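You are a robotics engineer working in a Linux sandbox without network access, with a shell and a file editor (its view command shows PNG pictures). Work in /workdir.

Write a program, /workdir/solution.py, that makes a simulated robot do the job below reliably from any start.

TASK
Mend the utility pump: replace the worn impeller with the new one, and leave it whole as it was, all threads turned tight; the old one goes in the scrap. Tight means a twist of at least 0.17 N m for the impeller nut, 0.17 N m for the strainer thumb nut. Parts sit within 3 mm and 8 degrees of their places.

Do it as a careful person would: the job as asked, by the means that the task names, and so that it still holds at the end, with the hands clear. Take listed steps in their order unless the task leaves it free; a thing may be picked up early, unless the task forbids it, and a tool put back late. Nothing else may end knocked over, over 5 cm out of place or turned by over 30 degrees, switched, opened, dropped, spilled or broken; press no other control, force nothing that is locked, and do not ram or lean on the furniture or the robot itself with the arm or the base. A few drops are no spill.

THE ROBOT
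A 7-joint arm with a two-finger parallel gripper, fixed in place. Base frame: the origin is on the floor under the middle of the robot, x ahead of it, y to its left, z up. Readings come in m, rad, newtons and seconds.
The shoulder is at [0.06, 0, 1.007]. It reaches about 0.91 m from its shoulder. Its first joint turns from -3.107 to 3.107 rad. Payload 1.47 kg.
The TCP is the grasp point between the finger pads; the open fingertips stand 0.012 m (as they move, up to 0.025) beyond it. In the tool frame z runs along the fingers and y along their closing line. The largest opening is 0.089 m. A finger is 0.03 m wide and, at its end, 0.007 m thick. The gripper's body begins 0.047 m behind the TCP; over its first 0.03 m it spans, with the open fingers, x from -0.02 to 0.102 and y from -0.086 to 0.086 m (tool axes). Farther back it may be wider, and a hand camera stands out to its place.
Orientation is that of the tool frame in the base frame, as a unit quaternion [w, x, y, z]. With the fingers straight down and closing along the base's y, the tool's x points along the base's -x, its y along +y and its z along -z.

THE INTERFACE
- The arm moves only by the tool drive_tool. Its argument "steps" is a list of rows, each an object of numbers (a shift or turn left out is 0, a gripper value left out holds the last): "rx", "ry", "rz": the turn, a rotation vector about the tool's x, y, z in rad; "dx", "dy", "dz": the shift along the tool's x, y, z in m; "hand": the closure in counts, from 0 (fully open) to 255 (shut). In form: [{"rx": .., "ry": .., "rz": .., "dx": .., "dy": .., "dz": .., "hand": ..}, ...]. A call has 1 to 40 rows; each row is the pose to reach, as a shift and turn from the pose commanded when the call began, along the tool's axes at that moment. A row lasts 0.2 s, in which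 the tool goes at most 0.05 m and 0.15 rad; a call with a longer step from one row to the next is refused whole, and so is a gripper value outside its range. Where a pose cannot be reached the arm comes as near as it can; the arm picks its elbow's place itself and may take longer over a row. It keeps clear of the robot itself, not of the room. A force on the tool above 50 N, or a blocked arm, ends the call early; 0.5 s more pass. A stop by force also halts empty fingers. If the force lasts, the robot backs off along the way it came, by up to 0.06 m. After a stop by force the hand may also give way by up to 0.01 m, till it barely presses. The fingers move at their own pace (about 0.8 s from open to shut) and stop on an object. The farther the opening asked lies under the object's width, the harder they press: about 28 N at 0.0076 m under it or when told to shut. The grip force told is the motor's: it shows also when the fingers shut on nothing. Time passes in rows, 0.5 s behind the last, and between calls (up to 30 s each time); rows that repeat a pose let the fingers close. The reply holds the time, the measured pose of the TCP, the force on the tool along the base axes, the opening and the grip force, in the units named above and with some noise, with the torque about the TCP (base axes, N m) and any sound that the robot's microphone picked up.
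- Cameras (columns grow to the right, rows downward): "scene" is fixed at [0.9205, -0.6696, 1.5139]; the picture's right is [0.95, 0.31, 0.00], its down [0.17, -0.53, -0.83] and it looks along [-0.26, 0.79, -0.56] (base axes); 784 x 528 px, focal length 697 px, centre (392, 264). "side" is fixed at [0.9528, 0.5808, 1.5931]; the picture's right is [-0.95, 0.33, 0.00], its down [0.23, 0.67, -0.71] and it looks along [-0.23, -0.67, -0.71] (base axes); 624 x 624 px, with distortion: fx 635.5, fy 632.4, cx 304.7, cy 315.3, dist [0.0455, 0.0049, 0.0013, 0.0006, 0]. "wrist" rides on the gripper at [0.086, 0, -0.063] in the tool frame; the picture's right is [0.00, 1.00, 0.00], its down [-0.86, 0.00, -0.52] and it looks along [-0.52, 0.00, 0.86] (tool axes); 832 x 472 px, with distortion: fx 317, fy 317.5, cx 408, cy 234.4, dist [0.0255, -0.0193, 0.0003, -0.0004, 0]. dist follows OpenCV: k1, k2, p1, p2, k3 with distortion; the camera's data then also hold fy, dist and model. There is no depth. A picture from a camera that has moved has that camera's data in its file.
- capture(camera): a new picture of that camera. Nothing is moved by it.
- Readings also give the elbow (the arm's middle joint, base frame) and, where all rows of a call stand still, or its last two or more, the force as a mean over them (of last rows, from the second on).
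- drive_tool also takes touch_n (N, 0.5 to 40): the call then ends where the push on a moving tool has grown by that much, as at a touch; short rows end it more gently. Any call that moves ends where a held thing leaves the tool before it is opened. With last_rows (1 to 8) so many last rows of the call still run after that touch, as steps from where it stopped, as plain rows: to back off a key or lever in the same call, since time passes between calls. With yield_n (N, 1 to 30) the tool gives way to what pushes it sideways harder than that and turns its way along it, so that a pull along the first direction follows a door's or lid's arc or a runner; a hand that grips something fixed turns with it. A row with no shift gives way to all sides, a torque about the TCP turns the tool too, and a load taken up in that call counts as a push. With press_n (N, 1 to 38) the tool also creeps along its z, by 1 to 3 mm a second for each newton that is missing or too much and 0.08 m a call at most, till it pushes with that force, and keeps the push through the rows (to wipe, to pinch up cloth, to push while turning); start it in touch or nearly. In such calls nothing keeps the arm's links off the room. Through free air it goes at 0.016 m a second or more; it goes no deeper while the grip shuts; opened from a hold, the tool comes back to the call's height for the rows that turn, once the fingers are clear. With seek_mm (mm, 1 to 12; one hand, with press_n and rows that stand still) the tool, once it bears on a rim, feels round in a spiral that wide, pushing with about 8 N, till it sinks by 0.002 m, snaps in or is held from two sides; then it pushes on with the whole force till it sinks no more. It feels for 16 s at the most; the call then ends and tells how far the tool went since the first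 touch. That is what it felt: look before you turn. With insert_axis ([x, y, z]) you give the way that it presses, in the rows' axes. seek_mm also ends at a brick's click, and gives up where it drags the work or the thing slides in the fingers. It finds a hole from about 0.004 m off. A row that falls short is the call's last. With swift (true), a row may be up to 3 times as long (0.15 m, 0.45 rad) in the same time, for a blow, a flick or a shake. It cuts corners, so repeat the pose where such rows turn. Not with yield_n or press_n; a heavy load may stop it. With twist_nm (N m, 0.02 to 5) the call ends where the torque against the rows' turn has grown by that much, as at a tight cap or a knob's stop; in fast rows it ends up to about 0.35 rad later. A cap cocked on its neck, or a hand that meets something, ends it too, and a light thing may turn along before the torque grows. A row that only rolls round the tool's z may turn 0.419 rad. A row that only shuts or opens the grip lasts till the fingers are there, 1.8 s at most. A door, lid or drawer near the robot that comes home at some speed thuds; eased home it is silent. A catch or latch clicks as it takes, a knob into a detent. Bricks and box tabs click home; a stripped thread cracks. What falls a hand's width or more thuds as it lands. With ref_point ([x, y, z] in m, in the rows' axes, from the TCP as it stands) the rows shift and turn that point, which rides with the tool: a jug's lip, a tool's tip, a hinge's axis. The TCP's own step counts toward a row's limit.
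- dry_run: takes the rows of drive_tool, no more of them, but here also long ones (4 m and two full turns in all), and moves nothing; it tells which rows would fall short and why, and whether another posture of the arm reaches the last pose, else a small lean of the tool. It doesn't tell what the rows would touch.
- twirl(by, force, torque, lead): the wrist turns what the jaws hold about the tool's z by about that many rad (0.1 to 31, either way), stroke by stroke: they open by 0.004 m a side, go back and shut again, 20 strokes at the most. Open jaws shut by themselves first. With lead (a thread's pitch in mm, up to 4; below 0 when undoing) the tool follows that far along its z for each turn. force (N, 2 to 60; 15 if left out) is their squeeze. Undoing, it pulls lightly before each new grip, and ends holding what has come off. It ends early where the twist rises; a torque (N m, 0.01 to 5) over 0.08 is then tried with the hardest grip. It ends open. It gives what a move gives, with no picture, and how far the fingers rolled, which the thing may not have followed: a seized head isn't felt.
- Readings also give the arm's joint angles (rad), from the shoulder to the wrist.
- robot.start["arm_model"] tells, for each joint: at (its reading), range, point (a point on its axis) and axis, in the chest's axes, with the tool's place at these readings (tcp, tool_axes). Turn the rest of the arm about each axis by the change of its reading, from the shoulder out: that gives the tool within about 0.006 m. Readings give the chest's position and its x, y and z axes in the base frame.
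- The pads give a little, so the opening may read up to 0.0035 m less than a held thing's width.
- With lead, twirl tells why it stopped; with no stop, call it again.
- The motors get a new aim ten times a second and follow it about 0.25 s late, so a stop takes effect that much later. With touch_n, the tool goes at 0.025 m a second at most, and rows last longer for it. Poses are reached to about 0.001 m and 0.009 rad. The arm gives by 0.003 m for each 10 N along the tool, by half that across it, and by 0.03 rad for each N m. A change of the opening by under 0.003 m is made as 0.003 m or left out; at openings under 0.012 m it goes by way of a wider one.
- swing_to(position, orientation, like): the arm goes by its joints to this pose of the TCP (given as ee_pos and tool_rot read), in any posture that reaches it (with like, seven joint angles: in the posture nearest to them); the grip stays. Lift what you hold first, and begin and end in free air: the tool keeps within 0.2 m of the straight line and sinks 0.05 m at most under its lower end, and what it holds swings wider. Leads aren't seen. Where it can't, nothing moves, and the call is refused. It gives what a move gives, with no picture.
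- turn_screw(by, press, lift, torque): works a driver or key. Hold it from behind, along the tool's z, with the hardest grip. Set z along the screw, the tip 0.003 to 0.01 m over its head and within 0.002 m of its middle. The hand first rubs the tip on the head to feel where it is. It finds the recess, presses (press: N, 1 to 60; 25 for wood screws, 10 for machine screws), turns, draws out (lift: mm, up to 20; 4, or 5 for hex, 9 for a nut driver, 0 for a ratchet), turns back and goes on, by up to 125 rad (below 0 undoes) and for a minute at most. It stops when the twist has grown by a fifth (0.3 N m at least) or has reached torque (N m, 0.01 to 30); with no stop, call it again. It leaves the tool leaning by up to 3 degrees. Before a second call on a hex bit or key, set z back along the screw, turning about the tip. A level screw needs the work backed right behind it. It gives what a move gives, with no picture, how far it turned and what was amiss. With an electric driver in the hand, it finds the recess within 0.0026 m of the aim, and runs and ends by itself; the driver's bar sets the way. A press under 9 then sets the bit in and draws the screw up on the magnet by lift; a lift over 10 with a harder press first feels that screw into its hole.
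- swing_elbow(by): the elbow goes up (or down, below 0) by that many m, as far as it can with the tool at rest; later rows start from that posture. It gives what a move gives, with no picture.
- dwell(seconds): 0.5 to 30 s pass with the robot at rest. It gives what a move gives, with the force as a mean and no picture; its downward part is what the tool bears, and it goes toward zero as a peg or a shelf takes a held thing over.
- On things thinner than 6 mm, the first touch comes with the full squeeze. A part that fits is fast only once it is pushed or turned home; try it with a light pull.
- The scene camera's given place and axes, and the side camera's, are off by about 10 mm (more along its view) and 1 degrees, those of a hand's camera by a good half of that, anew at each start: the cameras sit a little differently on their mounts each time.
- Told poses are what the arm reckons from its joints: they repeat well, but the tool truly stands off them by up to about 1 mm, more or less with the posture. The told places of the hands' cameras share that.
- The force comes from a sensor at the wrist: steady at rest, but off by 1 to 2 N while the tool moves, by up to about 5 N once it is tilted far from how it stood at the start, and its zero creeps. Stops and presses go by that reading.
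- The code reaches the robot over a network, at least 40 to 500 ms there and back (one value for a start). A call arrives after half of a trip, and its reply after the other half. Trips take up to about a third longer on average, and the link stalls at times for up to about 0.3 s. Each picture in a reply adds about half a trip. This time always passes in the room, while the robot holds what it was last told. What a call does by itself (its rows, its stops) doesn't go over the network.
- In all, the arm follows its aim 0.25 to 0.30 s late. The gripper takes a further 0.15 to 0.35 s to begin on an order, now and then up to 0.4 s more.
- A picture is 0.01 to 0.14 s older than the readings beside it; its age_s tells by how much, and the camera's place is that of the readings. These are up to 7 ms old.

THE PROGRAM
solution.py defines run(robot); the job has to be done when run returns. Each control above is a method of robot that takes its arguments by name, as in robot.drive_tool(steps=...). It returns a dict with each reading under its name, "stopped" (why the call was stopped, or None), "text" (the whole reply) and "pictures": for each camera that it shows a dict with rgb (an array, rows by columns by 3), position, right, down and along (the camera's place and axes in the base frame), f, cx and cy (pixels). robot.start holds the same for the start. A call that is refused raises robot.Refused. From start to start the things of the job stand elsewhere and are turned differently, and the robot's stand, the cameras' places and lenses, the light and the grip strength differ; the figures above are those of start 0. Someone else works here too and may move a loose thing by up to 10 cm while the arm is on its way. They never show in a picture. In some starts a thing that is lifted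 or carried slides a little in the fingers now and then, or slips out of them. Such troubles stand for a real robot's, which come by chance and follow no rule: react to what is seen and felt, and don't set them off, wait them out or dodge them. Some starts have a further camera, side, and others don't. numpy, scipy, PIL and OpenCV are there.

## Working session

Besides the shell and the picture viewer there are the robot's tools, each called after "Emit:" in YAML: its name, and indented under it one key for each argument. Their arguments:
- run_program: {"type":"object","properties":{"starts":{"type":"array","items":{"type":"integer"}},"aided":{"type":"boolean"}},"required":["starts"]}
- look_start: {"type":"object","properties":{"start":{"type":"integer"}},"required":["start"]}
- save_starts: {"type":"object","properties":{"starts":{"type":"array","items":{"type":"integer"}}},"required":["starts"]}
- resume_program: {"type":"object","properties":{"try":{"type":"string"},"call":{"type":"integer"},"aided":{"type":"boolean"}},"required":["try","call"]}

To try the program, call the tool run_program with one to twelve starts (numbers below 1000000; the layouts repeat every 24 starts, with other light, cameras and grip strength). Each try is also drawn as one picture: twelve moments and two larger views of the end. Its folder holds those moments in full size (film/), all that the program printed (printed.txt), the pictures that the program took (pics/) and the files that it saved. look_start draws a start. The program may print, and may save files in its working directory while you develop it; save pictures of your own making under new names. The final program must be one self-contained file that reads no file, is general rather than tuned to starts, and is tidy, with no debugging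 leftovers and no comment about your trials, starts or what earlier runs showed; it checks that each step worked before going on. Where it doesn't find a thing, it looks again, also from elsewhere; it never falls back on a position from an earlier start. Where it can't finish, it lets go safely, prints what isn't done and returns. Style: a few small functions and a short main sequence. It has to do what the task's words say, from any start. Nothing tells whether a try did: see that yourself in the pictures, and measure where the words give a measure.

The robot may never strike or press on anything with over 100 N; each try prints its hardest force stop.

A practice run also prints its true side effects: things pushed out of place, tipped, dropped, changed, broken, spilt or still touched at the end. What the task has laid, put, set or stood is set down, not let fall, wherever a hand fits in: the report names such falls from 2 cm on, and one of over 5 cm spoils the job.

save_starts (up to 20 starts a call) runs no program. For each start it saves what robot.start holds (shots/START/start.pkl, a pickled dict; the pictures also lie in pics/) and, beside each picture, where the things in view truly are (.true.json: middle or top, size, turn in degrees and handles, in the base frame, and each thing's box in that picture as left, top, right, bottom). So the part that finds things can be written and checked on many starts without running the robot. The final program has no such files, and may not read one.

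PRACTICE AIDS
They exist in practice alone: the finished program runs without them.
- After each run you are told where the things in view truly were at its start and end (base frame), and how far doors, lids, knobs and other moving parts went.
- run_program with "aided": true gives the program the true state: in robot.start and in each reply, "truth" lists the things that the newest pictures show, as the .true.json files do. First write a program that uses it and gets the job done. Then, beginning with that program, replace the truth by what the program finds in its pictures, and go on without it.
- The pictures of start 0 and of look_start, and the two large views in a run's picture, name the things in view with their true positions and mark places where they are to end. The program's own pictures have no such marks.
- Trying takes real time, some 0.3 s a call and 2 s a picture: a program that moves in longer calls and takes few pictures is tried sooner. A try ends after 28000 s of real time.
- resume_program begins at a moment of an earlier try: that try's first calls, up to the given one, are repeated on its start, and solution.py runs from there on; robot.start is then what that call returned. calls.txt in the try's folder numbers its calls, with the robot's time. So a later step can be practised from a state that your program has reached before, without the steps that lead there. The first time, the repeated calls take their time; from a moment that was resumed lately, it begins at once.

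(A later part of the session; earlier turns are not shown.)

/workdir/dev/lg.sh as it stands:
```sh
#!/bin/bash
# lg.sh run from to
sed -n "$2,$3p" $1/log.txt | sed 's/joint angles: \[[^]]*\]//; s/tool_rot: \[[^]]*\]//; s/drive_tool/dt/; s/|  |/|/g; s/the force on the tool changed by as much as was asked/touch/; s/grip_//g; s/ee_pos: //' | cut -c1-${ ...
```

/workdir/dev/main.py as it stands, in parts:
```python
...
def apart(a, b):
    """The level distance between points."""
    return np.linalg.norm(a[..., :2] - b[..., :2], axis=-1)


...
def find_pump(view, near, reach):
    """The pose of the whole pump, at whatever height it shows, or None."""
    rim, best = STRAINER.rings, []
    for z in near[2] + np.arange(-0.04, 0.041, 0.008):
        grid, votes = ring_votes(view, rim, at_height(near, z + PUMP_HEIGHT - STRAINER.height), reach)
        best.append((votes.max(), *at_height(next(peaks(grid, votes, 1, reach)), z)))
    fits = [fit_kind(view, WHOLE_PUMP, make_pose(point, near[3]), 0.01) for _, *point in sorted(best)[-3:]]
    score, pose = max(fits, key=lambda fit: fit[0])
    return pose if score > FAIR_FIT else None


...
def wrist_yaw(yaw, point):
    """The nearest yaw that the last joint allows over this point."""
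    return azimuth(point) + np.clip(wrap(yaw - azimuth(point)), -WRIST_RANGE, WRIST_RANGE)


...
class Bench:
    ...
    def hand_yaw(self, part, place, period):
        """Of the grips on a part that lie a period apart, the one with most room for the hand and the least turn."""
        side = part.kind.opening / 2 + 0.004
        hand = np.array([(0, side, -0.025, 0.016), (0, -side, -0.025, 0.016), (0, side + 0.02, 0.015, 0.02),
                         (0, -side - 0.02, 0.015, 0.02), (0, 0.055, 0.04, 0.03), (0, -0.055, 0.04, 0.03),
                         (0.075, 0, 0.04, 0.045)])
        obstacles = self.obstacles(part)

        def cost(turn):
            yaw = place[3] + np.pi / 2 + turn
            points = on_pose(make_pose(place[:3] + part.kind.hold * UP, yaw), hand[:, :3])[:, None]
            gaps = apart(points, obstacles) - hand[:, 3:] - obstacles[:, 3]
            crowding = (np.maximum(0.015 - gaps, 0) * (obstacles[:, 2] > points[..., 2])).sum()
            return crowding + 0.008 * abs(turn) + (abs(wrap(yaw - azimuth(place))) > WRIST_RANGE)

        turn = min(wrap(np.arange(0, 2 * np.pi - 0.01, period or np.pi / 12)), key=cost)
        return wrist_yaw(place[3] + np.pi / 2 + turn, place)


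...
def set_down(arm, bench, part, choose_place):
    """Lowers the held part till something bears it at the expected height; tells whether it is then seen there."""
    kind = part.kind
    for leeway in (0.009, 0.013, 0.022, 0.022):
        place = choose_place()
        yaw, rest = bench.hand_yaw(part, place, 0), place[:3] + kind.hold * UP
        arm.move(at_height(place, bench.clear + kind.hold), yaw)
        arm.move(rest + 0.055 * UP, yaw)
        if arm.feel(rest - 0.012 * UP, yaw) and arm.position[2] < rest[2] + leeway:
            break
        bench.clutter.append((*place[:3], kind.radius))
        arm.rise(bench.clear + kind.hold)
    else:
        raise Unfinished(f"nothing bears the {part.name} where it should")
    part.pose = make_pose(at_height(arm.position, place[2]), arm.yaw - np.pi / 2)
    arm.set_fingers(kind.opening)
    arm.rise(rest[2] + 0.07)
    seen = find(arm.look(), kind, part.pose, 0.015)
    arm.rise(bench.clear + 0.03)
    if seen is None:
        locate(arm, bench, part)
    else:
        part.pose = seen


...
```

```bash
cd /workdir && cat dev/collect.py; cat dev/geo.py; dev/lg.sh runs/011_start2 1 80 330
```

```text
import numpy as np, cv2
from dataclasses import dataclass
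from scipy.spatial.transform import Rotation
UP=np.array([0,0,1.]); BENCH=0.74; SH=np.array([0.06,0])
def wrap(a,p=2*np.pi): return (a+p/2)%p-p/2
def azimuth(p): return np.arctan2(p[1]-SH[1],p[0]-SH[0])
def upright(yaw):
    c,s=np.cos(yaw),np.sin(yaw); return np.array([[c,s,0],[s,-c,0],[0,0,-1.]])
def counts(w): return float(np.clip(255*(1-w/0.0905),0,255))
class Arm:
    def __init__(s,robot): s.robot=robot; s.note(robot.start)
    def note(s,r):
        s.reply=r; s.pos=np.array(r['ee_pos']); w,*xyz=r['tool_rot']; s.rot=Rotation.from_quat([*xyz,w]).as_matrix(); s.width=r['grip_width']
        g=azimuth(s.pos)-r['joint angles'][6]; s.yaw=g+wrap(np.arctan2(s.rot[1,0],s.rot[0,0])-g); return r
    def move(s,pos=None,yaw=None,width=None,step=0.04,**kw):
        pos=s.pos if pos is None else np.asarray(pos,float); yaw=s.yaw if yaw is None else yaw
        p0,y0=s.pos,s.yaw
        n=int(max(1,np.ceil(np.linalg.norm(pos-p0)/step),np.ceil(abs(yaw-y0)/0.13)))
        for k0 in range(0,n,20):
            rows=[]
            for k in range(k0+1,min(n,k0+20)+1):
                d=s.rot.T@(p0+(pos-p0)*k/n-s.pos); w=Rotation.from_matrix(s.rot.T@upright(y0+(yaw-y0)*k/n)).as_rotvec()
                rows.append(dict(zip(('dx','dy','dz','rx','ry','rz'),map(float,[*d,*w]))))
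                if width is not None: rows[-1]['hand']=counts(width)
            if s.note(s.robot.drive_tool(steps=rows,**kw))['stopped']: break
        return s.reply['stopped']
    def grip(s,w): s.note(s.robot.drive_tool(steps=[{'hand':counts(w)}]))
    def look(s): return s.robot.capture(camera='wrist')
@dataclass
class Part:
    name:str; seat:np.ndarray; hold:float; width:float; opening:float; half:float; thread:bool=False; park:np.ndarray=None
def truth(name,near):
    T=[t for t in SPY.truth if t['name']==name]
    if not T: return None
    return min(T,key=lambda t:np.linalg.norm(np.array(t.get('centre',t.get('top')))[:2]-near[:2]))
def at(p,z): return np.array([p[0],p[1],z])
def run(robot):
    A=Arm(robot); t=truth('strainer foot',np.zeros(3)); nuts=[np.array(x['centre']) for x in SPY.truth if 'thumb' in x['name']]
    c=at(t['centre'],0); a=np.radians(t['yaw']); u=np.array([np.cos(a),np.sin(a),0]); v=np.array([-np.sin(a),np.cos(a),0]); Y=a+np.pi/2
    az=azimuth(c); r=np.linalg.norm(c[:2]-SH); rad=np.array([np.cos(az),np.sin(az),0])
    p=at(c-rad*max(0,r-0.5),1.12); q=Rotation.from_matrix(upright(az)).as_quat()
    A.note(robot.swing_to(position=p.tolist(),orientation=[float(x) for x in (q[3],*q[:3])],like=[float(az),0.1,0,1.5,0,1.4,0.])); A.look()
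    def calib():
        for k,(dy,z) in enumerate(((0,1.0),(-1.1,0.97),(-2.2,1.0),(1.1,0.97),(2.2,1.0),(0,0.96))):
            A.move(at(c,z),az+dy); A.look()
        A.move(at(c+0.07*u-0.03*v,1.0),Y); A.look(); A.move(at(c-0.07*u-0.03*v,1.0),Y); A.look()
    calib()
    def survey():
        for du in (0.2,-0.15):
            p=c+du*u-0.08*v; p=p-rad*max(0,np.linalg.norm(p[:2]-SH)-0.55); A.move(at(p,1.08),Y); A.look()
    survey()
    new=truth('new impeller',c) or [x for x in robot.start['truth'] if x['name']=='new impeller'][0]
    tray=[x for x in robot.start['truth'] if x['name']=='scrap'][0]
    parts=[Part('strainer thumb nut',at(c-0.056*u,0.905),0.027,0.022,0.036,0.007,True),Part('strainer thumb nut',at(c+0.056*u,0.905),0.027,0.022,0.036,0.007,True),
      Part('strainer foot',at(c,0.874),0.058,0.014,0.034,0.0235),Part('inlet filter sleeve',at(c,0.874),0.026,0.057,0.074,0.012),Part('suction plate',at(c,0.870),0.030,0.039,0.058,0.011),
      Part('impeller nut',at(c,0.880),0.027,0.020,0.034,0.007,True)]
    worn=Part('worn impeller',at(c,0.854),0.0415,0.0205,0.034,0.013); fresh=Part('new impeller',at(c,0.854),0.0415,0.0205,0.036,0.013,park=at(new['centre'],BENCH))
    taken=[(c,0.11),(at(new['centre'],0),0.05),(at(tray['top'],0),0.09)]
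    def plan(part,size):
        best=None
        for du in np.arange(-0.29+size,0.3,0.01):
            for dv in np.arange(-0.255+size,0.2 if du<-0.1 else 0.0,0.01):
                p=c+du*u+dv*v; rr=np.linalg.norm(p[:2]-SH)
                if not 0.28<rr<0.65 or np.hypot(du,dv)<0.19: continue
                gap=min(np.linalg.norm(p-q)-s-size for q,s in taken)
                sc=min(gap,0.03)*10-np.hypot(du+0.2,dv)*0.3+(0.1*du*-1 if size>0.05 else 0)
                if best is None or sc>best[0]: best=(sc,p,gap,du,dv)
        taken.append((best[1],size)); part.park=at(best[1],BENCH); print('park',part.name,np.round(best[2:],3))
    for i,size in ((2,0.07),(4,0.07),(3,0.04),(0,0.022),(1,0.022),(5,0.022)): plan(parts[i],size)
    def yaw_for(p):
        d=p-c; 
        if np.hypot(*d[:2])>0.185 and (d@v>-0.1 or abs(d@u)>0.17): return Y
        y=np.arctan2(d[1],d[0]); return azimuth(p)+np.clip(wrap(y-azimuth(p)),-2.2,2.2)
    def rel(part,tag):
        A.look(); t=truth(part.name,A.pos)
        if t is None: print(tag,part.name,'not seen'); return None
        d=A.rot.T@(np.array(t['centre'])-A.pos); d[2]-=part.hold-part.half
        print('%s %s call %d rel mm'%(tag,part.name,SPY.n),np.round(d*1000,1),'tilt',t['tilt'],'yaw',round(np.degrees(wrap(np.radians(t['yaw'])-A.yaw))),'w',A.width,'F',A.reply['grip_force']); return t
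    def high(part): return 0.935+part.hold
    def lower(p,yaw,extra=0.012):
        A.move(p+0.012*UP,yaw); return A.move(p-extra*UP,yaw,touch_n=3)
    def put(part,p,yaw):
        s=A.move(at(p,high(part)),yaw); 
        if s: print('STOP',s)
        rel(part,'carry'); lower(p+part.hold*UP,yaw); rel(part,'down'); A.grip(part.opening); A.move(A.pos+0.06*UP,yaw); A.look(); A.move(at(p,0.97),yaw)
    def remove(part):
        A.move(at(part.seat,0.97),Y,width=part.opening); A.look(); A.move(part.seat+(part.hold+0.02)*UP,Y); A.move(part.seat+part.hold*UP,Y,touch_n=4)
        if part.thread:
            for k in range(5):
                A.note(robot.twirl(by=-31,lead=-1.0,force=25))
                if A.reply['stopped']: print(A.reply['stopped']); break
        else: A.grip(0); rel(part,'gripped')
        s=A.move(at(A.pos,high(part)),step=0.015)
        if s: print('STOP',s)
        rel(part,'lifted')
    def take(part):
        for attempt in range(4):
            p=part.park; yaw=yaw_for(p)
            A.move(at(p,0.96),yaw,width=0.089); A.look(); t=truth(part.name,p)
            if t is None: print('lost',part.name); return False
            for z in (0.07,0.025):
                p=part.park=at(t['centre'],BENCH); yaw=yaw_for(p)
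                if 'foot' in part.name or 'plate' in part.name: yaw=Y+wrap(np.radians(t['yaw'])+np.pi/2-Y,np.pi)
                if 'new' in part.name: yaw=yaw+wrap(np.radians(t['yaw'])+np.pi/2-yaw,np.pi/3)
                A.move(at(p,A.pos[2]),yaw); A.move(p+(part.hold+z)*UP,yaw,width=part.opening); A.look(); t=truth(part.name,p) or t
            if np.linalg.norm(np.array(t['centre'])[:2]-p[:2])>0.003: print('MOVED',part.name); A.move(at(A.pos,0.96)); part.park=at(t['centre'],BENCH); continue
            A.move(p+part.hold*UP,yaw,touch_n=4); A.grip(0); rel(part,'gripped')
            s=A.move(at(p,high(part)),yaw)
            if s: print('STOP',s)
            rel(part,'lifted')
            if abs(A.width-part.width)<0.004: return True
            print('MISSED',part.name)
    def fit(part):
        for attempt in range(3):
            if not take(part): return False
            s=A.move(at(part.seat,high(part)),Y)
            if s: print('STOP',s)
            t=rel(part,'over')
            if t is None or abs(A.width-part.width)>0.004: continue
            goal=A.pos+part.seat+part.half*UP-np.array(t['centre'])+0.006*UP*part.thread
            A.move(at(goal,A.pos[2]),Y); A.move(goal-0.004*UP,Y,touch_n=4)
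            if A.pos[2]>goal[2]+0.003: print('seek',A.pos[2]-goal[2]); A.note(robot.drive_tool(steps=[{}]*3,press_n=8,seek_mm=3)); print(A.reply['stopped'],A.pos-goal)
            rel(part,'seated')
            if part.thread:
                for k in range(5):
                    A.note(robot.twirl(by=31,lead=1.0,force=25,torque=0.25))
                    if A.reply['stopped']: print(A.reply['stopped']); break
            else: A.grip(part.opening)
            A.move(at(A.pos,0.97)); A.move(yaw=Y); A.look(); return True
    for part in parts:
        remove(part); put(part,part.park,yaw_for(part.park))
    remove(worn); p=at(tray['top'],0.744); ex=np.linalg.norm(p[:2]-SH)
    e=np.array([np.cos(azimuth(p)),np.sin(azimuth(p)),0])
    A.move(at(p-e*max(0,ex-0.65),0.97),azimuth(p)); A.look(); p=at((truth('scrap',p) or tray)['top'],0.744); ex=np.linalg.norm(p[:2]-SH)
    A.move(at(p-e*max(0,ex-0.70),0.84)); rel(worn,'carry'); lower(at(A.pos,0.744+worn.hold),A.yaw); A.grip(0.04); A.move(A.pos+0.06*UP); A.look(); A.move(at(p-e*max(0,ex-0.65),0.97))
    for part in [fresh]+parts[::-1]:
        if not fit(part): print('FAILED',part.name); break
import numpy as np, cv2, pickle
def K(pic): return np.array([[pic['f'],0,pic['cx']],[0,pic.get('fy',pic['f']),pic['cy']],[0,0,1.]])
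def D(pic): return np.array(pic.get('dist',np.zeros(5)),float)
def RC(pic): return np.array([pic['right'],pic['down'],pic['along']],float)
def proj(pic,P):
    P=np.asarray(P,float); Q=(P.reshape(-1,3)-pic['position'])@RC(pic).T
    x=Q[:,0]/Q[:,2]; y=Q[:,1]/Q[:,2]; k1,k2,p1,p2,k3=D(pic); r=x*x+y*y
    g=1+k1*r+k2*r*r+k3*r**3
    X=x*g+2*p1*x*y+p2*(r+2*x*x); Y=y*g+p1*(r+2*y*y)+2*p2*x*y
    o=np.stack([pic['f']*X+pic['cx'],pic.get('fy',pic['f'])*Y+pic['cy']],1)
    o[(Q[:,2]<=0)|(r>3)]=-1e4
    return o.reshape(P.shape[:-1]+(2,))
def ortho(pic,c,z,half,res,yaw=0):
    n=int(2*half/res); a=(np.arange(n)-n/2+.5)*res
    U,V=np.meshgrid(a,-a); u=np.array([np.cos(yaw),np.sin(yaw),0]); v=np.array([-np.sin(yaw),np.cos(yaw),0])
    P=np.array([c[0],c[1],z])+U[...,None]*u+V[...,None]*v
    m=proj(pic,P).astype(np.float32)
    return cv2.remap(pic['rgb'],m[...,0],m[...,1],cv2.INTER_CUBIC)
def load(f): return pickle.load(open(f,'rb'))
import glob
from scipy.spatial.transform import Rotation
def shots(R):
    m=pickle.load(open(f'/workdir/runs/{R}/meta.pkl','rb'))
    for k,e in m.items(): e['who']+=['']*3; e['file']=f'/workdir/runs/{R}/p{k:03d}.png'; e['k']=k
    return m
def pic_of(e): return dict(e['pic'],rgb=cv2.imread(e['file'])[...,::-1].copy())
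def tile(ims,cols,out='/tmp/a.png'):
    h=max(i.shape[0] for i in ims); w=max(i.shape[1] for i in ims); rows=-(-len(ims)//cols)
    M=np.zeros((rows*h,cols*w,3),np.uint8)
    for k,i in enumerate(ims): M[k//cols*h:k//cols*h+i.shape[0],k%cols*w:k%cols*w+i.shape[1]]=i
    cv2.imwrite(out,M[...,::-1])
def crop(im,c,half,size):
    M=np.array([[size/2/half,0,size/2-c[0]*size/2/half],[0,size/2/half,size/2-c[1]*size/2/half]])
    return cv2.warpAffine(im,M,(size,size),flags=cv2.INTER_CUBIC)
1 swing_to []  {'position': [0.47, -0.12, 1.12]} :: t: 3.4 | [0.4704, -0.1208, 1.1192] | force: [0.0, -0.1, 0.0] | torque: [0.0, 0.0, 0.01] | width: 0.0888 | force: 0.2 | 
2 capture [] look {'camera': 'wrist'} :: 
3 dt [] move<calib  :: t: 4.7 | [0.4705, -0.1192, 1.0015] | force: [0.0, 0.2, 0.3] | torque: [-0.03, -0.01, 0.01] | width: 0.0888 | force: 0.0 | 
4 capture [] look<calib {'camera': 'wrist'} :: 
5 dt [] move<calib  :: t: 7.2 | [0.4694, -0.1201, 0.9693] | force: [0.0, -0.3, 0.0] | torque: [0.04, 0.0, 0.0] | width: 0.0888 | force: 0.0 | 
6 capture [] look<calib {'camera': 'wrist'} :: 
7 dt [] move<calib  :: t: 9.8 | [0.4699, -0.1193, 1.0005] | force: [0.1, -0.3, 0.0] | torque: [0.04, 0.02, 0.0] | width: 0.0888 | force: 0.0 | 
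8 capture [] look<calib {'camera': 'wrist'} :: 
9 dt [] move<calib  :: t: 14.5 | [0.4694, -0.1205, 0.9767] | force: [-0.3, 0.1, -0.2] | torque: [-0.02, -0.03, 0.01] | width: 0.0888 | force: 0.0 | 
10 dt [] move<calib  :: t: 16.3 | [0.4706, -0.1201, 0.9698] | force: [0.0, 0.0, 0.0] | torque: [0.01, 0.0, 0.0] | width: 0.0888 | force: 0.0 | 
11 capture [] look<calib {'camera': 'wrist'} :: 
12 dt [] move<calib  :: t: 18.9 | [0.4701, -0.12, 1.0002] | force: [0.1, -0.1, 0.0] | torque: [0.01, 0.01, 0.0] | width: 0.0888 | force: 0.0 | 
13 capture [] look<calib {'camera': 'wrist'} :: 
14 dt [] move<calib  :: t: 23.0 | [0.47, -0.1204, 0.9593] | force: [0.0, 0.1, 0.2] | torque: [-0.01, -0.01, 0.01] | width: 0.0888 | force: 0.0 | 
15 capture [] look<calib {'camera': 'wrist'} :: 
16 dt [] move<calib  :: t: 24.3 | [0.4397, -0.19, 1.0008] | force: [0.0, -0.3, 0.3] | torque: [0.04, 0.02, 0.0] | width: 0.0888 | force: 0.0 | 
17 capture [] look<calib {'camera': 'wrist'} :: 
18 dt [] move<calib  :: t: 25.9 | [0.4402, -0.0497, 0.9987] | force: [0.0, 0.0, 0.2] | torque: [0.0, 0.01, 0.0] | width: 0.0888 | force: 0.0 | 
19 capture [] look<calib {'camera': 'wrist'} :: 
20 dt [] move<survey  :: t: 28.2 | [0.3893, -0.3203, 1.0798] | force: [0.2, 0.0, 0.0] | torque: [-0.01, 0.03, 0.0] | width: 0.0888 | force: 0.1 | 
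21 capture [] look<survey {'camera': 'wrist'} :: 
22 dt [] move<survey  :: t: 30.9 | [0.3899, 0.0309, 1.0774] | force: [0.1, 0.0, 0.1] | torque: [-0.02, 0.01, 0.0] | width: 0.0888 | force: 0.2 | 
23 capture [] look<survey {'camera': 'wrist'} :: 
24 dt [strainer thumb nut] move<remove  :: t: 32.9 | [0.4704, -0.0645, 0.9704] | force: [0.0, 0.2, 0.1] | torque: [-0.03, 0.0, 0.01] | width: 0.0352 | force: 0.2 | 
25 capture [strainer thumb nut] look<remove {'camera': 'wrist'} :: 
26 dt [strainer thumb nut] move<remove  :: t: 33.8 | [0.4702, -0.0639, 0.9519] | force: [0.0, 0.0, 0.1] | torque: [0.0, 0.0, 0.0] | width: 0.0352 | force: 0.0 | 
27 dt [strainer thumb nut] move<remove {'touch_n': 4} :: t: 35.2 | [0.4703, -0.0636, 0.9321] | force: [0.0, 0.1, 0.1] | torque: [-0.02, 0.0, 0.0] | width: 0.0352 | force: 0.0 | 
28 twirl [strainer thumb nut] remove {'by': -31, 'lead': -1.0, 'force': 25} :: t: 108.3 | [0.4702, -0.0647, 0.934] | force: [0.0, 0.0, 0.1] | torque: [0.0, 0.0, 0.0] | width: 0.0344 | force: 0.1 | fingers rolled: -15.202 | strokes: 7
29 twirl [strainer thumb nut] remove {'by': -31, 'lead': -1.0, 'force': 25} :: t: 182.8 | [0.4702, -0.0646, 0.9359] | force: [0.1, 0.2, 0.3] | torque: [-0.04, 0.01, 0.01] | width: 0.0344 | force: 0.0 | fingers rolled: -15.708 | strokes: 6
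30 twirl [strainer thumb nut] remove {'by': -31, 'lead': -1.0, 'force': 25} :: t: 227.7 | [0.4714, -0.0649, 0.9413] | force: [0.2, 0.0, -0.3] | torque: [0.0, 0.03, 0.01] | width: 0.0221 | force: 24.0 | fingers rolled: -9.425 | strokes: 4 | stopped: it has come off its thread and is still held
31 dt [strainer thumb nut] move<remove  :: t: 228.7 | [0.4711, -0.0648, 0.9629] | force: [0.2, 0.1, -0.3] | torque: [-0.03, 0.02, 0.01] | width: 0.0221 | force: 24.1 | 
32 capture [strainer thumb nut] look<rel<remove {'camera': 'wrist'} :: 
33 dt [strainer thumb nut] move<put  :: t: 233.4 | [0.386, -0.1147, 0.961] | force: [0.2, 0.1, -0.3] | torque: [-0.02, 0.03, 0.0] | width: 0.0221 | force: 24.1 | 
34 dt [strainer thumb nut] move<put  :: t: 238.0 | [0.2994, -0.1643, 0.9624] | force: [0.0, 0.1, -0.2] | torque: [-0.02, 0.01, 0.01] | width: 0.0221 | force: 23.5 | 
35 dt [strainer thumb nut] move<put  :: t: 239.2 | [0.2875, -0.1724, 0.9623] | force: [0.2, 0.1, -0.3] | torque: [-0.03, 0.03, 0.01] | width: 0.0221 | force: 23.9 | 
36 capture [strainer thumb nut] look<rel<put {'camera': 'wrist'} :: 
37 dt [strainer thumb nut] move<lower<put  :: t: 241.0 | [0.2862, -0.1713, 0.7782] | force: [0.0, 0.4, -0.4] | torque: [-0.05, 0.0, -0.01] | width: 0.0221 | force: 24.1 | 
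38 dt [strainer thumb nut] move<lower<put {'touch_n': 3} :: t: 242.4 | [0.287, -0.1716, 0.7659] | force: [-0.2, 0.6, 1.1] | torque: [-0.04, 0.06, -0.01] | width: 0.0221 | force: 23.8 | stopped in row 1: touch
39 capture [strainer thumb nut] look<rel<put {'camera': 'wrist'} :: 
40 dt [strainer thumb nut] grip<put  :: t: 243.8 | [0.2872, -0.1719, 0.7659] | force: [0.3, 0.3, 0.1] | torque: [-0.05, 0.04, 0.0] | width: 0.0352 | force: 0.0 | 
41 dt [strainer thumb nut] move<put  :: t: 244.8 | [0.2874, -0.1723, 0.8259] | force: [0.1, 0.2, 0.0] | torque: [-0.04, 0.02, 0.01] | width: 0.0352 | force: 0.1 | 
42 capture [strainer thumb nut] look<put {'camera': 'wrist'} :: 
43 dt [strainer thumb nut] move<put  :: t: 246.3 | [0.2865, -0.1721, 0.9698] | force: [0.1, 0.1, 0.2] | torque: [-0.03, 0.01, 0.0] | width: 0.0352 | force: 0.0 | 
44 dt [strainer thumb nut] move<remove  :: t: 250.9 | [0.4538, -0.1752, 0.9699] | force: [0.2, 0.2, 0.3] | torque: [-0.04, 0.04, -0.01] | width: 0.0352 | force: 0.0 | 
45 dt [strainer thumb nut] move<remove  :: t: 251.9 | [0.4701, -0.1753, 0.9706] | force: [0.1, 0.3, -0.1] | torque: [-0.06, 0.02, 0.0] | width: 0.0352 | force: 0.1 | 
46 capture [strainer thumb nut] look<remove {'camera': 'wrist'} :: 
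47 dt [strainer thumb nut] move<remove  :: t: 252.9 | [0.4698, -0.1761, 0.9515] | force: [0.0, 0.1, 0.1] | torque: [-0.03, 0.0, 0.0] | width: 0.0352 | force: 0.1 | 
48 dt [strainer thumb nut] move<remove {'touch_n': 4} :: t: 254.2 | [0.4698, -0.1761, 0.9319] | force: [0.2, 0.1, 0.3] | torque: [-0.01, 0.02, 0.01] | width: 0.0352 | force: 0.1 | 
49 twirl [strainer thumb nut] remove {'by': -31, 'lead': -1.0, 'force': 25} :: t: 327.2 | [0.4697, -0.1766, 0.934] | force: [0.0, 0.1, 0.2] | torque: [-0.02, 0.01, 0.0] | width: 0.0344 | force: 0.1 | fingers rolled: -14.853 | strokes: 7
50 twirl [strainer thumb nut] remove {'by': -31, 'lead': -1.0, 'force': 25} :: t: 402.3 | [0.4696, -0.1762, 0.9358] | force: [0.4, 0.2, 0.2] | torque: [-0.03, 0.07, 0.0] | width: 0.0344 | force: 0.1 | fingers rolled: -15.708 | strokes: 6
51 twirl [strainer thumb nut] remove {'by': -31, 'lead': -1.0, 'force': 25} :: t: 447.5 | [0.4693, -0.1763, 0.9421] | force: [0.1, 0.1, -0.2] | torque: [-0.02, 0.03, 0.0] | width: 0.0221 | force: 23.5 | fingers rolled: -9.425 | strokes: 4 | stopped: it has come off its thread and is still held
52 dt [strainer thumb nut] move<remove  :: t: 448.5 | [0.4696, -0.1758, 0.9616] | force: [0.2, 0.0, -0.1] | torque: [0.0, 0.04, -0.01] | width: 0.0221 | force: 24.1 | 
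53 capture [strainer thumb nut] look<rel<remove {'camera': 'wrist'} :: 
54 dt [strainer thumb nut] move<put  :: t: 453.2 | [0.3873, -0.2118, 0.9618] | force: [0.3, 0.0, -0.1] | torque: [-0.01, 0.05, -0.01] | width: 0.0221 | force: 24.6 | 
55 dt [strainer thumb nut] move<put  :: t: 457.2 | [0.3164, -0.2416, 0.9618] | force: [0.3, 0.2, -0.2] | torque: [-0.03, 0.06, 0.0] | width: 0.0221 | force: 24.0 | 
56 capture [strainer thumb nut] look<rel<put {'camera': 'wrist'} :: 
57 dt [strainer thumb nut] move<lower<put  :: t: 459.0 | [0.3176, -0.2414, 0.7802] | force: [-0.1, 0.2, 0.0] | torque: [-0.05, -0.01, -0.01] | width: 0.0221 | force: 23.8 | 
58 dt [strainer thumb nut] move<lower<put {'touch_n': 3} :: t: 460.5 | [0.318, -0.2419, 0.7657] | force: [0.0, 0.2, 0.5] | torque: [-0.02, 0.05, -0.01] | width: 0.0221 | force: 23.9 | stopped in row 1: touch
59 capture [strainer thumb nut] look<rel<put {'camera': 'wrist'} :: 
60 dt [strainer thumb nut] grip<put  :: t: 461.8 | [0.3181, -0.242, 0.7657] | force: [0.1, 0.0, 0.2] | torque: [-0.01, 0.04, -0.01] | width: 0.0352 | force: 0.0 | 
61 dt [strainer thumb nut] move<put  :: t: 462.8 | [0.3178, -0.2414, 0.8258] | force: [0.3, 0.0, 0.3] | torque: [-0.01, 0.06, -0.01] | width: 0.0352 | force: 0.1 | 
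62 capture [strainer thumb nut] look<put {'camera': 'wrist'} :: 
63 dt [strainer thumb nut] move<put  :: t: 464.4 | [0.3171, -0.2413, 0.9704] | force: [0.2, 0.0, 0.3] | torque: [-0.01, 0.04, -0.01] | width: 0.0352 | force: 0.1 | 
64 dt [strainer foot] move<remove  :: t: 469.0 | [0.4699, -0.1202, 0.9705] | force: [0.3, -0.1, 0.3] | torque: [0.0, 0.06, -0.01] | width: 0.0323 | force: 0.0 | 
65 capture [strainer foot] look<remove {'camera': 'wrist'} :: 
66 dt [strainer foot] move<remove  :: t: 469.9 | [0.4706, -0.12, 0.9516] | force: [0.3, 0.2, 0.3] | torque: [-0.04, 0.05, 0.0] | width: 0.0323 | force: 0.0 | 
67 dt [strainer foot] move<remove {'touch_n': 4} :: t: 471.3 | [0.4692, -0.1199, 0.932] | force: [0.1, 0.0, 0.2] | torque: [0.0, 0.03, 0.0] | width: 0.0323 | force: 0.1 | 
68 dt [strainer foot] grip<remove  :: t: 472.7 | [0.4692, -0.1199, 0.9319] | force: [-0.2, 0.1, 0.7] | torque: [-0.07, 0.07, -0.03] | width: 0.0141 | force: 23.4 | 
69 capture [strainer foot] look<rel<remove {'camera': 'wrist'} :: 
70 dt [strainer foot] move<remove  :: t: 474.4 | [0.469, -0.1195, 0.9935] | force: [0.0, 0.3, -1.0] | torque: [-0.06, 0.02, 0.0] | width: 0.0141 | force: 23.9 | 
71 capture [strainer foot] look<rel<remove {'camera': 'wrist'} :: 
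72 dt [strainer foot] move<put  :: t: 476.4 | [0.4662, 0.0908, 0.9933] | force: [0.1, -0.1, -0.7] | torque: [0.0, 0.03, -0.01] | width: 0.0141 | force: 23.7 | 
73 capture [strainer foot] look<rel<put {'camera': 'wrist'} :: 
74 dt [strainer foot] move<lower<put  :: t: 478.1 | [0.4646, 0.0903, 0.8104] | force: [0.1, 0.0, -0.5] | torque: [-0.01, 0.02, -0.01] | width: 0.0141 | force: 24.1 | 
75 dt [strainer foot] move<lower<put {'touch_n': 3} :: t: 479.6 | [0.4656, 0.0897, 0.7979] | force: [0.0, -0.3, 0.2] | torque: [-0.02, -0.05, -0.02] | width: 0.0141 | force: 23.9 | stopped in row 1: touch
76 capture [strainer foot] look<rel<put {'camera': 'wrist'} :: 
77 dt [strainer foot] grip<put  :: t: 480.9 | [0.4656, 0.0897, 0.7979] | force: [0.1, 0.0, 0.2] | torque: [-0.01, 0.02, 0.0] | width: 0.0333 | force: 0.0 | 
78 dt [strainer foot] move<put  :: t: 481.9 | [0.4648, 0.0901, 0.8578] | force: [0.1, 0.1, 0.3] | torque: [-0.02, 0.03, -0.01] | width: 0.0333 | force: 0.0 | 
79 capture [strainer foot] look<put {'camera': 'wrist'} :: 
80 dt [strainer foot] move<put  :: t: 483.2 | [0.4652, 0.0895, 0.9706] | force: [0.2, 0.0, 0.1] | torque: [-0.01, 0.04, 0.0] | width: 0.0333 | force: 0.1 | 
```

View /workdir/start0/pics/000_scene.png

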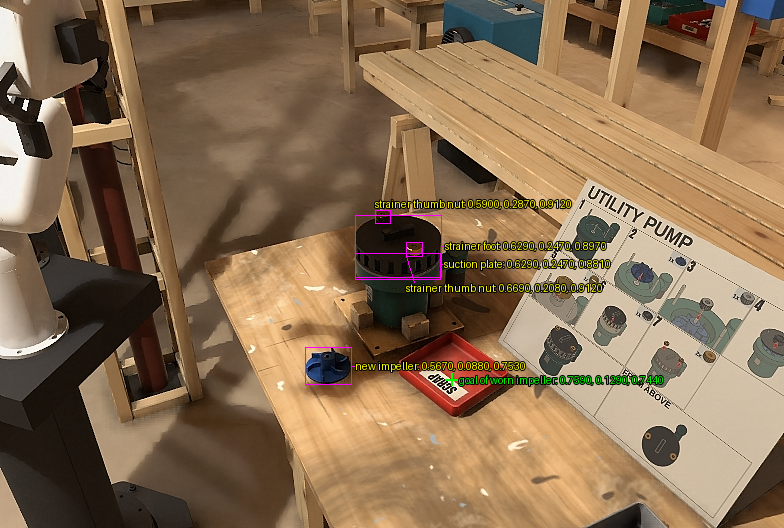

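```bash
cd /workdir && python - <<'E'
import re
s=open('dev/main.py').read()
s=s.replace('''        """Of the grips on a part that lie a period apart, the one with most room for the hand and the least turn."""
        side =''','''        """Of the grips on a part that lie a period apart, the one with most room for the hand and the least turn."""
        if apart(place, self.pump) < 0.065:
            return wrist_yaw(place[3] + np.pi / 2, place)
        side =''')
s=s.replace('"""Lowers the held part till something bears it at the expected height; tells whether it is then seen there."""','"""Lowers the held part till something bears it at the expected height, lets go and looks where it lies."""')
open('dev/main.py','w').write(s)
E
cd dev && python t_plan.py
```

```text
3 filter sleeve 0.2617993877991496
5 filter sleeve -0.5235987755982983
14 filter sleeve -0.5235987755982983
```

View /tmp/a.png

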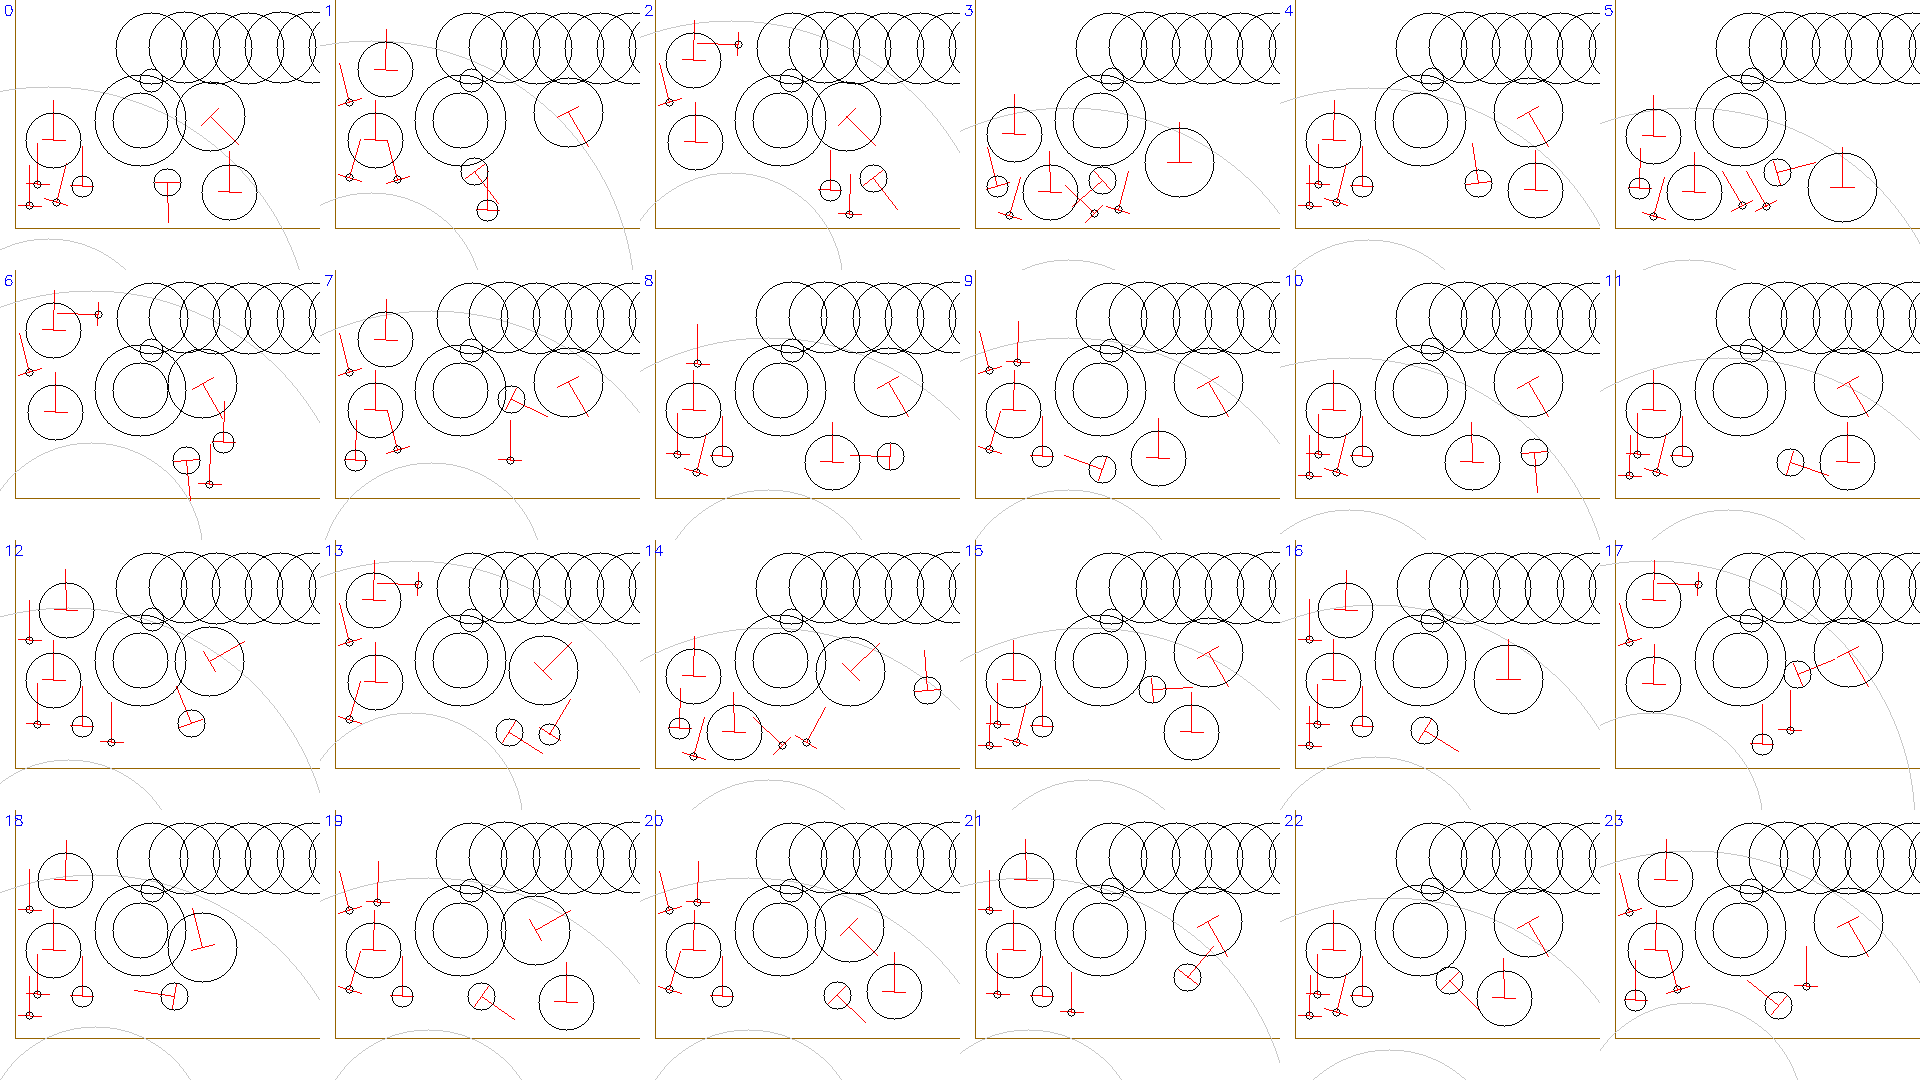

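```bash
cd /workdir && sed -i 's/np.arange(-0.04, 0.041, 0.008)/np.arange(-0.04, 0.041, 0.005)/' dev/main.py && cat dev/main.py dev/hook.py > solution.py && python -c "import solution"
```

```text
(no output)
```

Emit:
run_program:
  starts: [1]
  aided: true

```text
start 1: the program ran to its end; ended at 1475 s after 290 calls; force stops 0; side effects: none; picture: runs/012_start1/film.png
truly, at the start (base frame, m): new impeller middle [0.391, -0.257, 0.753], turned -114.0 degrees; suction plate middle [0.52, -0.22, 0.881], turned -90.0 degrees; strainer foot middle [0.52, -0.22, 0.897], turned -90.0 degrees; strainer thumb nut middle [0.52, -0.164, 0.912], turned -90.0 degrees; strainer thumb nut middle [0.52, -0.276, 0.912], turned -90.0 degrees; scrap top [0.54, -0.49, 0.744], turned -90.0 degrees
truly, at the end (base frame, m): new impeller middle [0.519, -0.22, 0.867], turned 30.0 degrees; suction plate middle [0.519, -0.219, 0.881], turned -90.0 degrees; strainer foot middle [0.521, -0.22, 0.897], turned -90.0 degrees; strainer thumb nut middle [0.52, -0.164, 0.912], turned -112.0 degrees; strainer thumb nut middle [0.52, -0.276, 0.912], turned -107.0 degrees; worn impeller middle [0.54, -0.49, 0.757], turned 120.0 degrees; scrap top [0.54, -0.49, 0.744], turned -90.0 degrees; scrap tray middle [0.54, -0.49, 0.752], turned -90.0 degrees
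The pump is mended and the worn impeller is in the scrap tray.
real 1742 s, cpu 18 s
```

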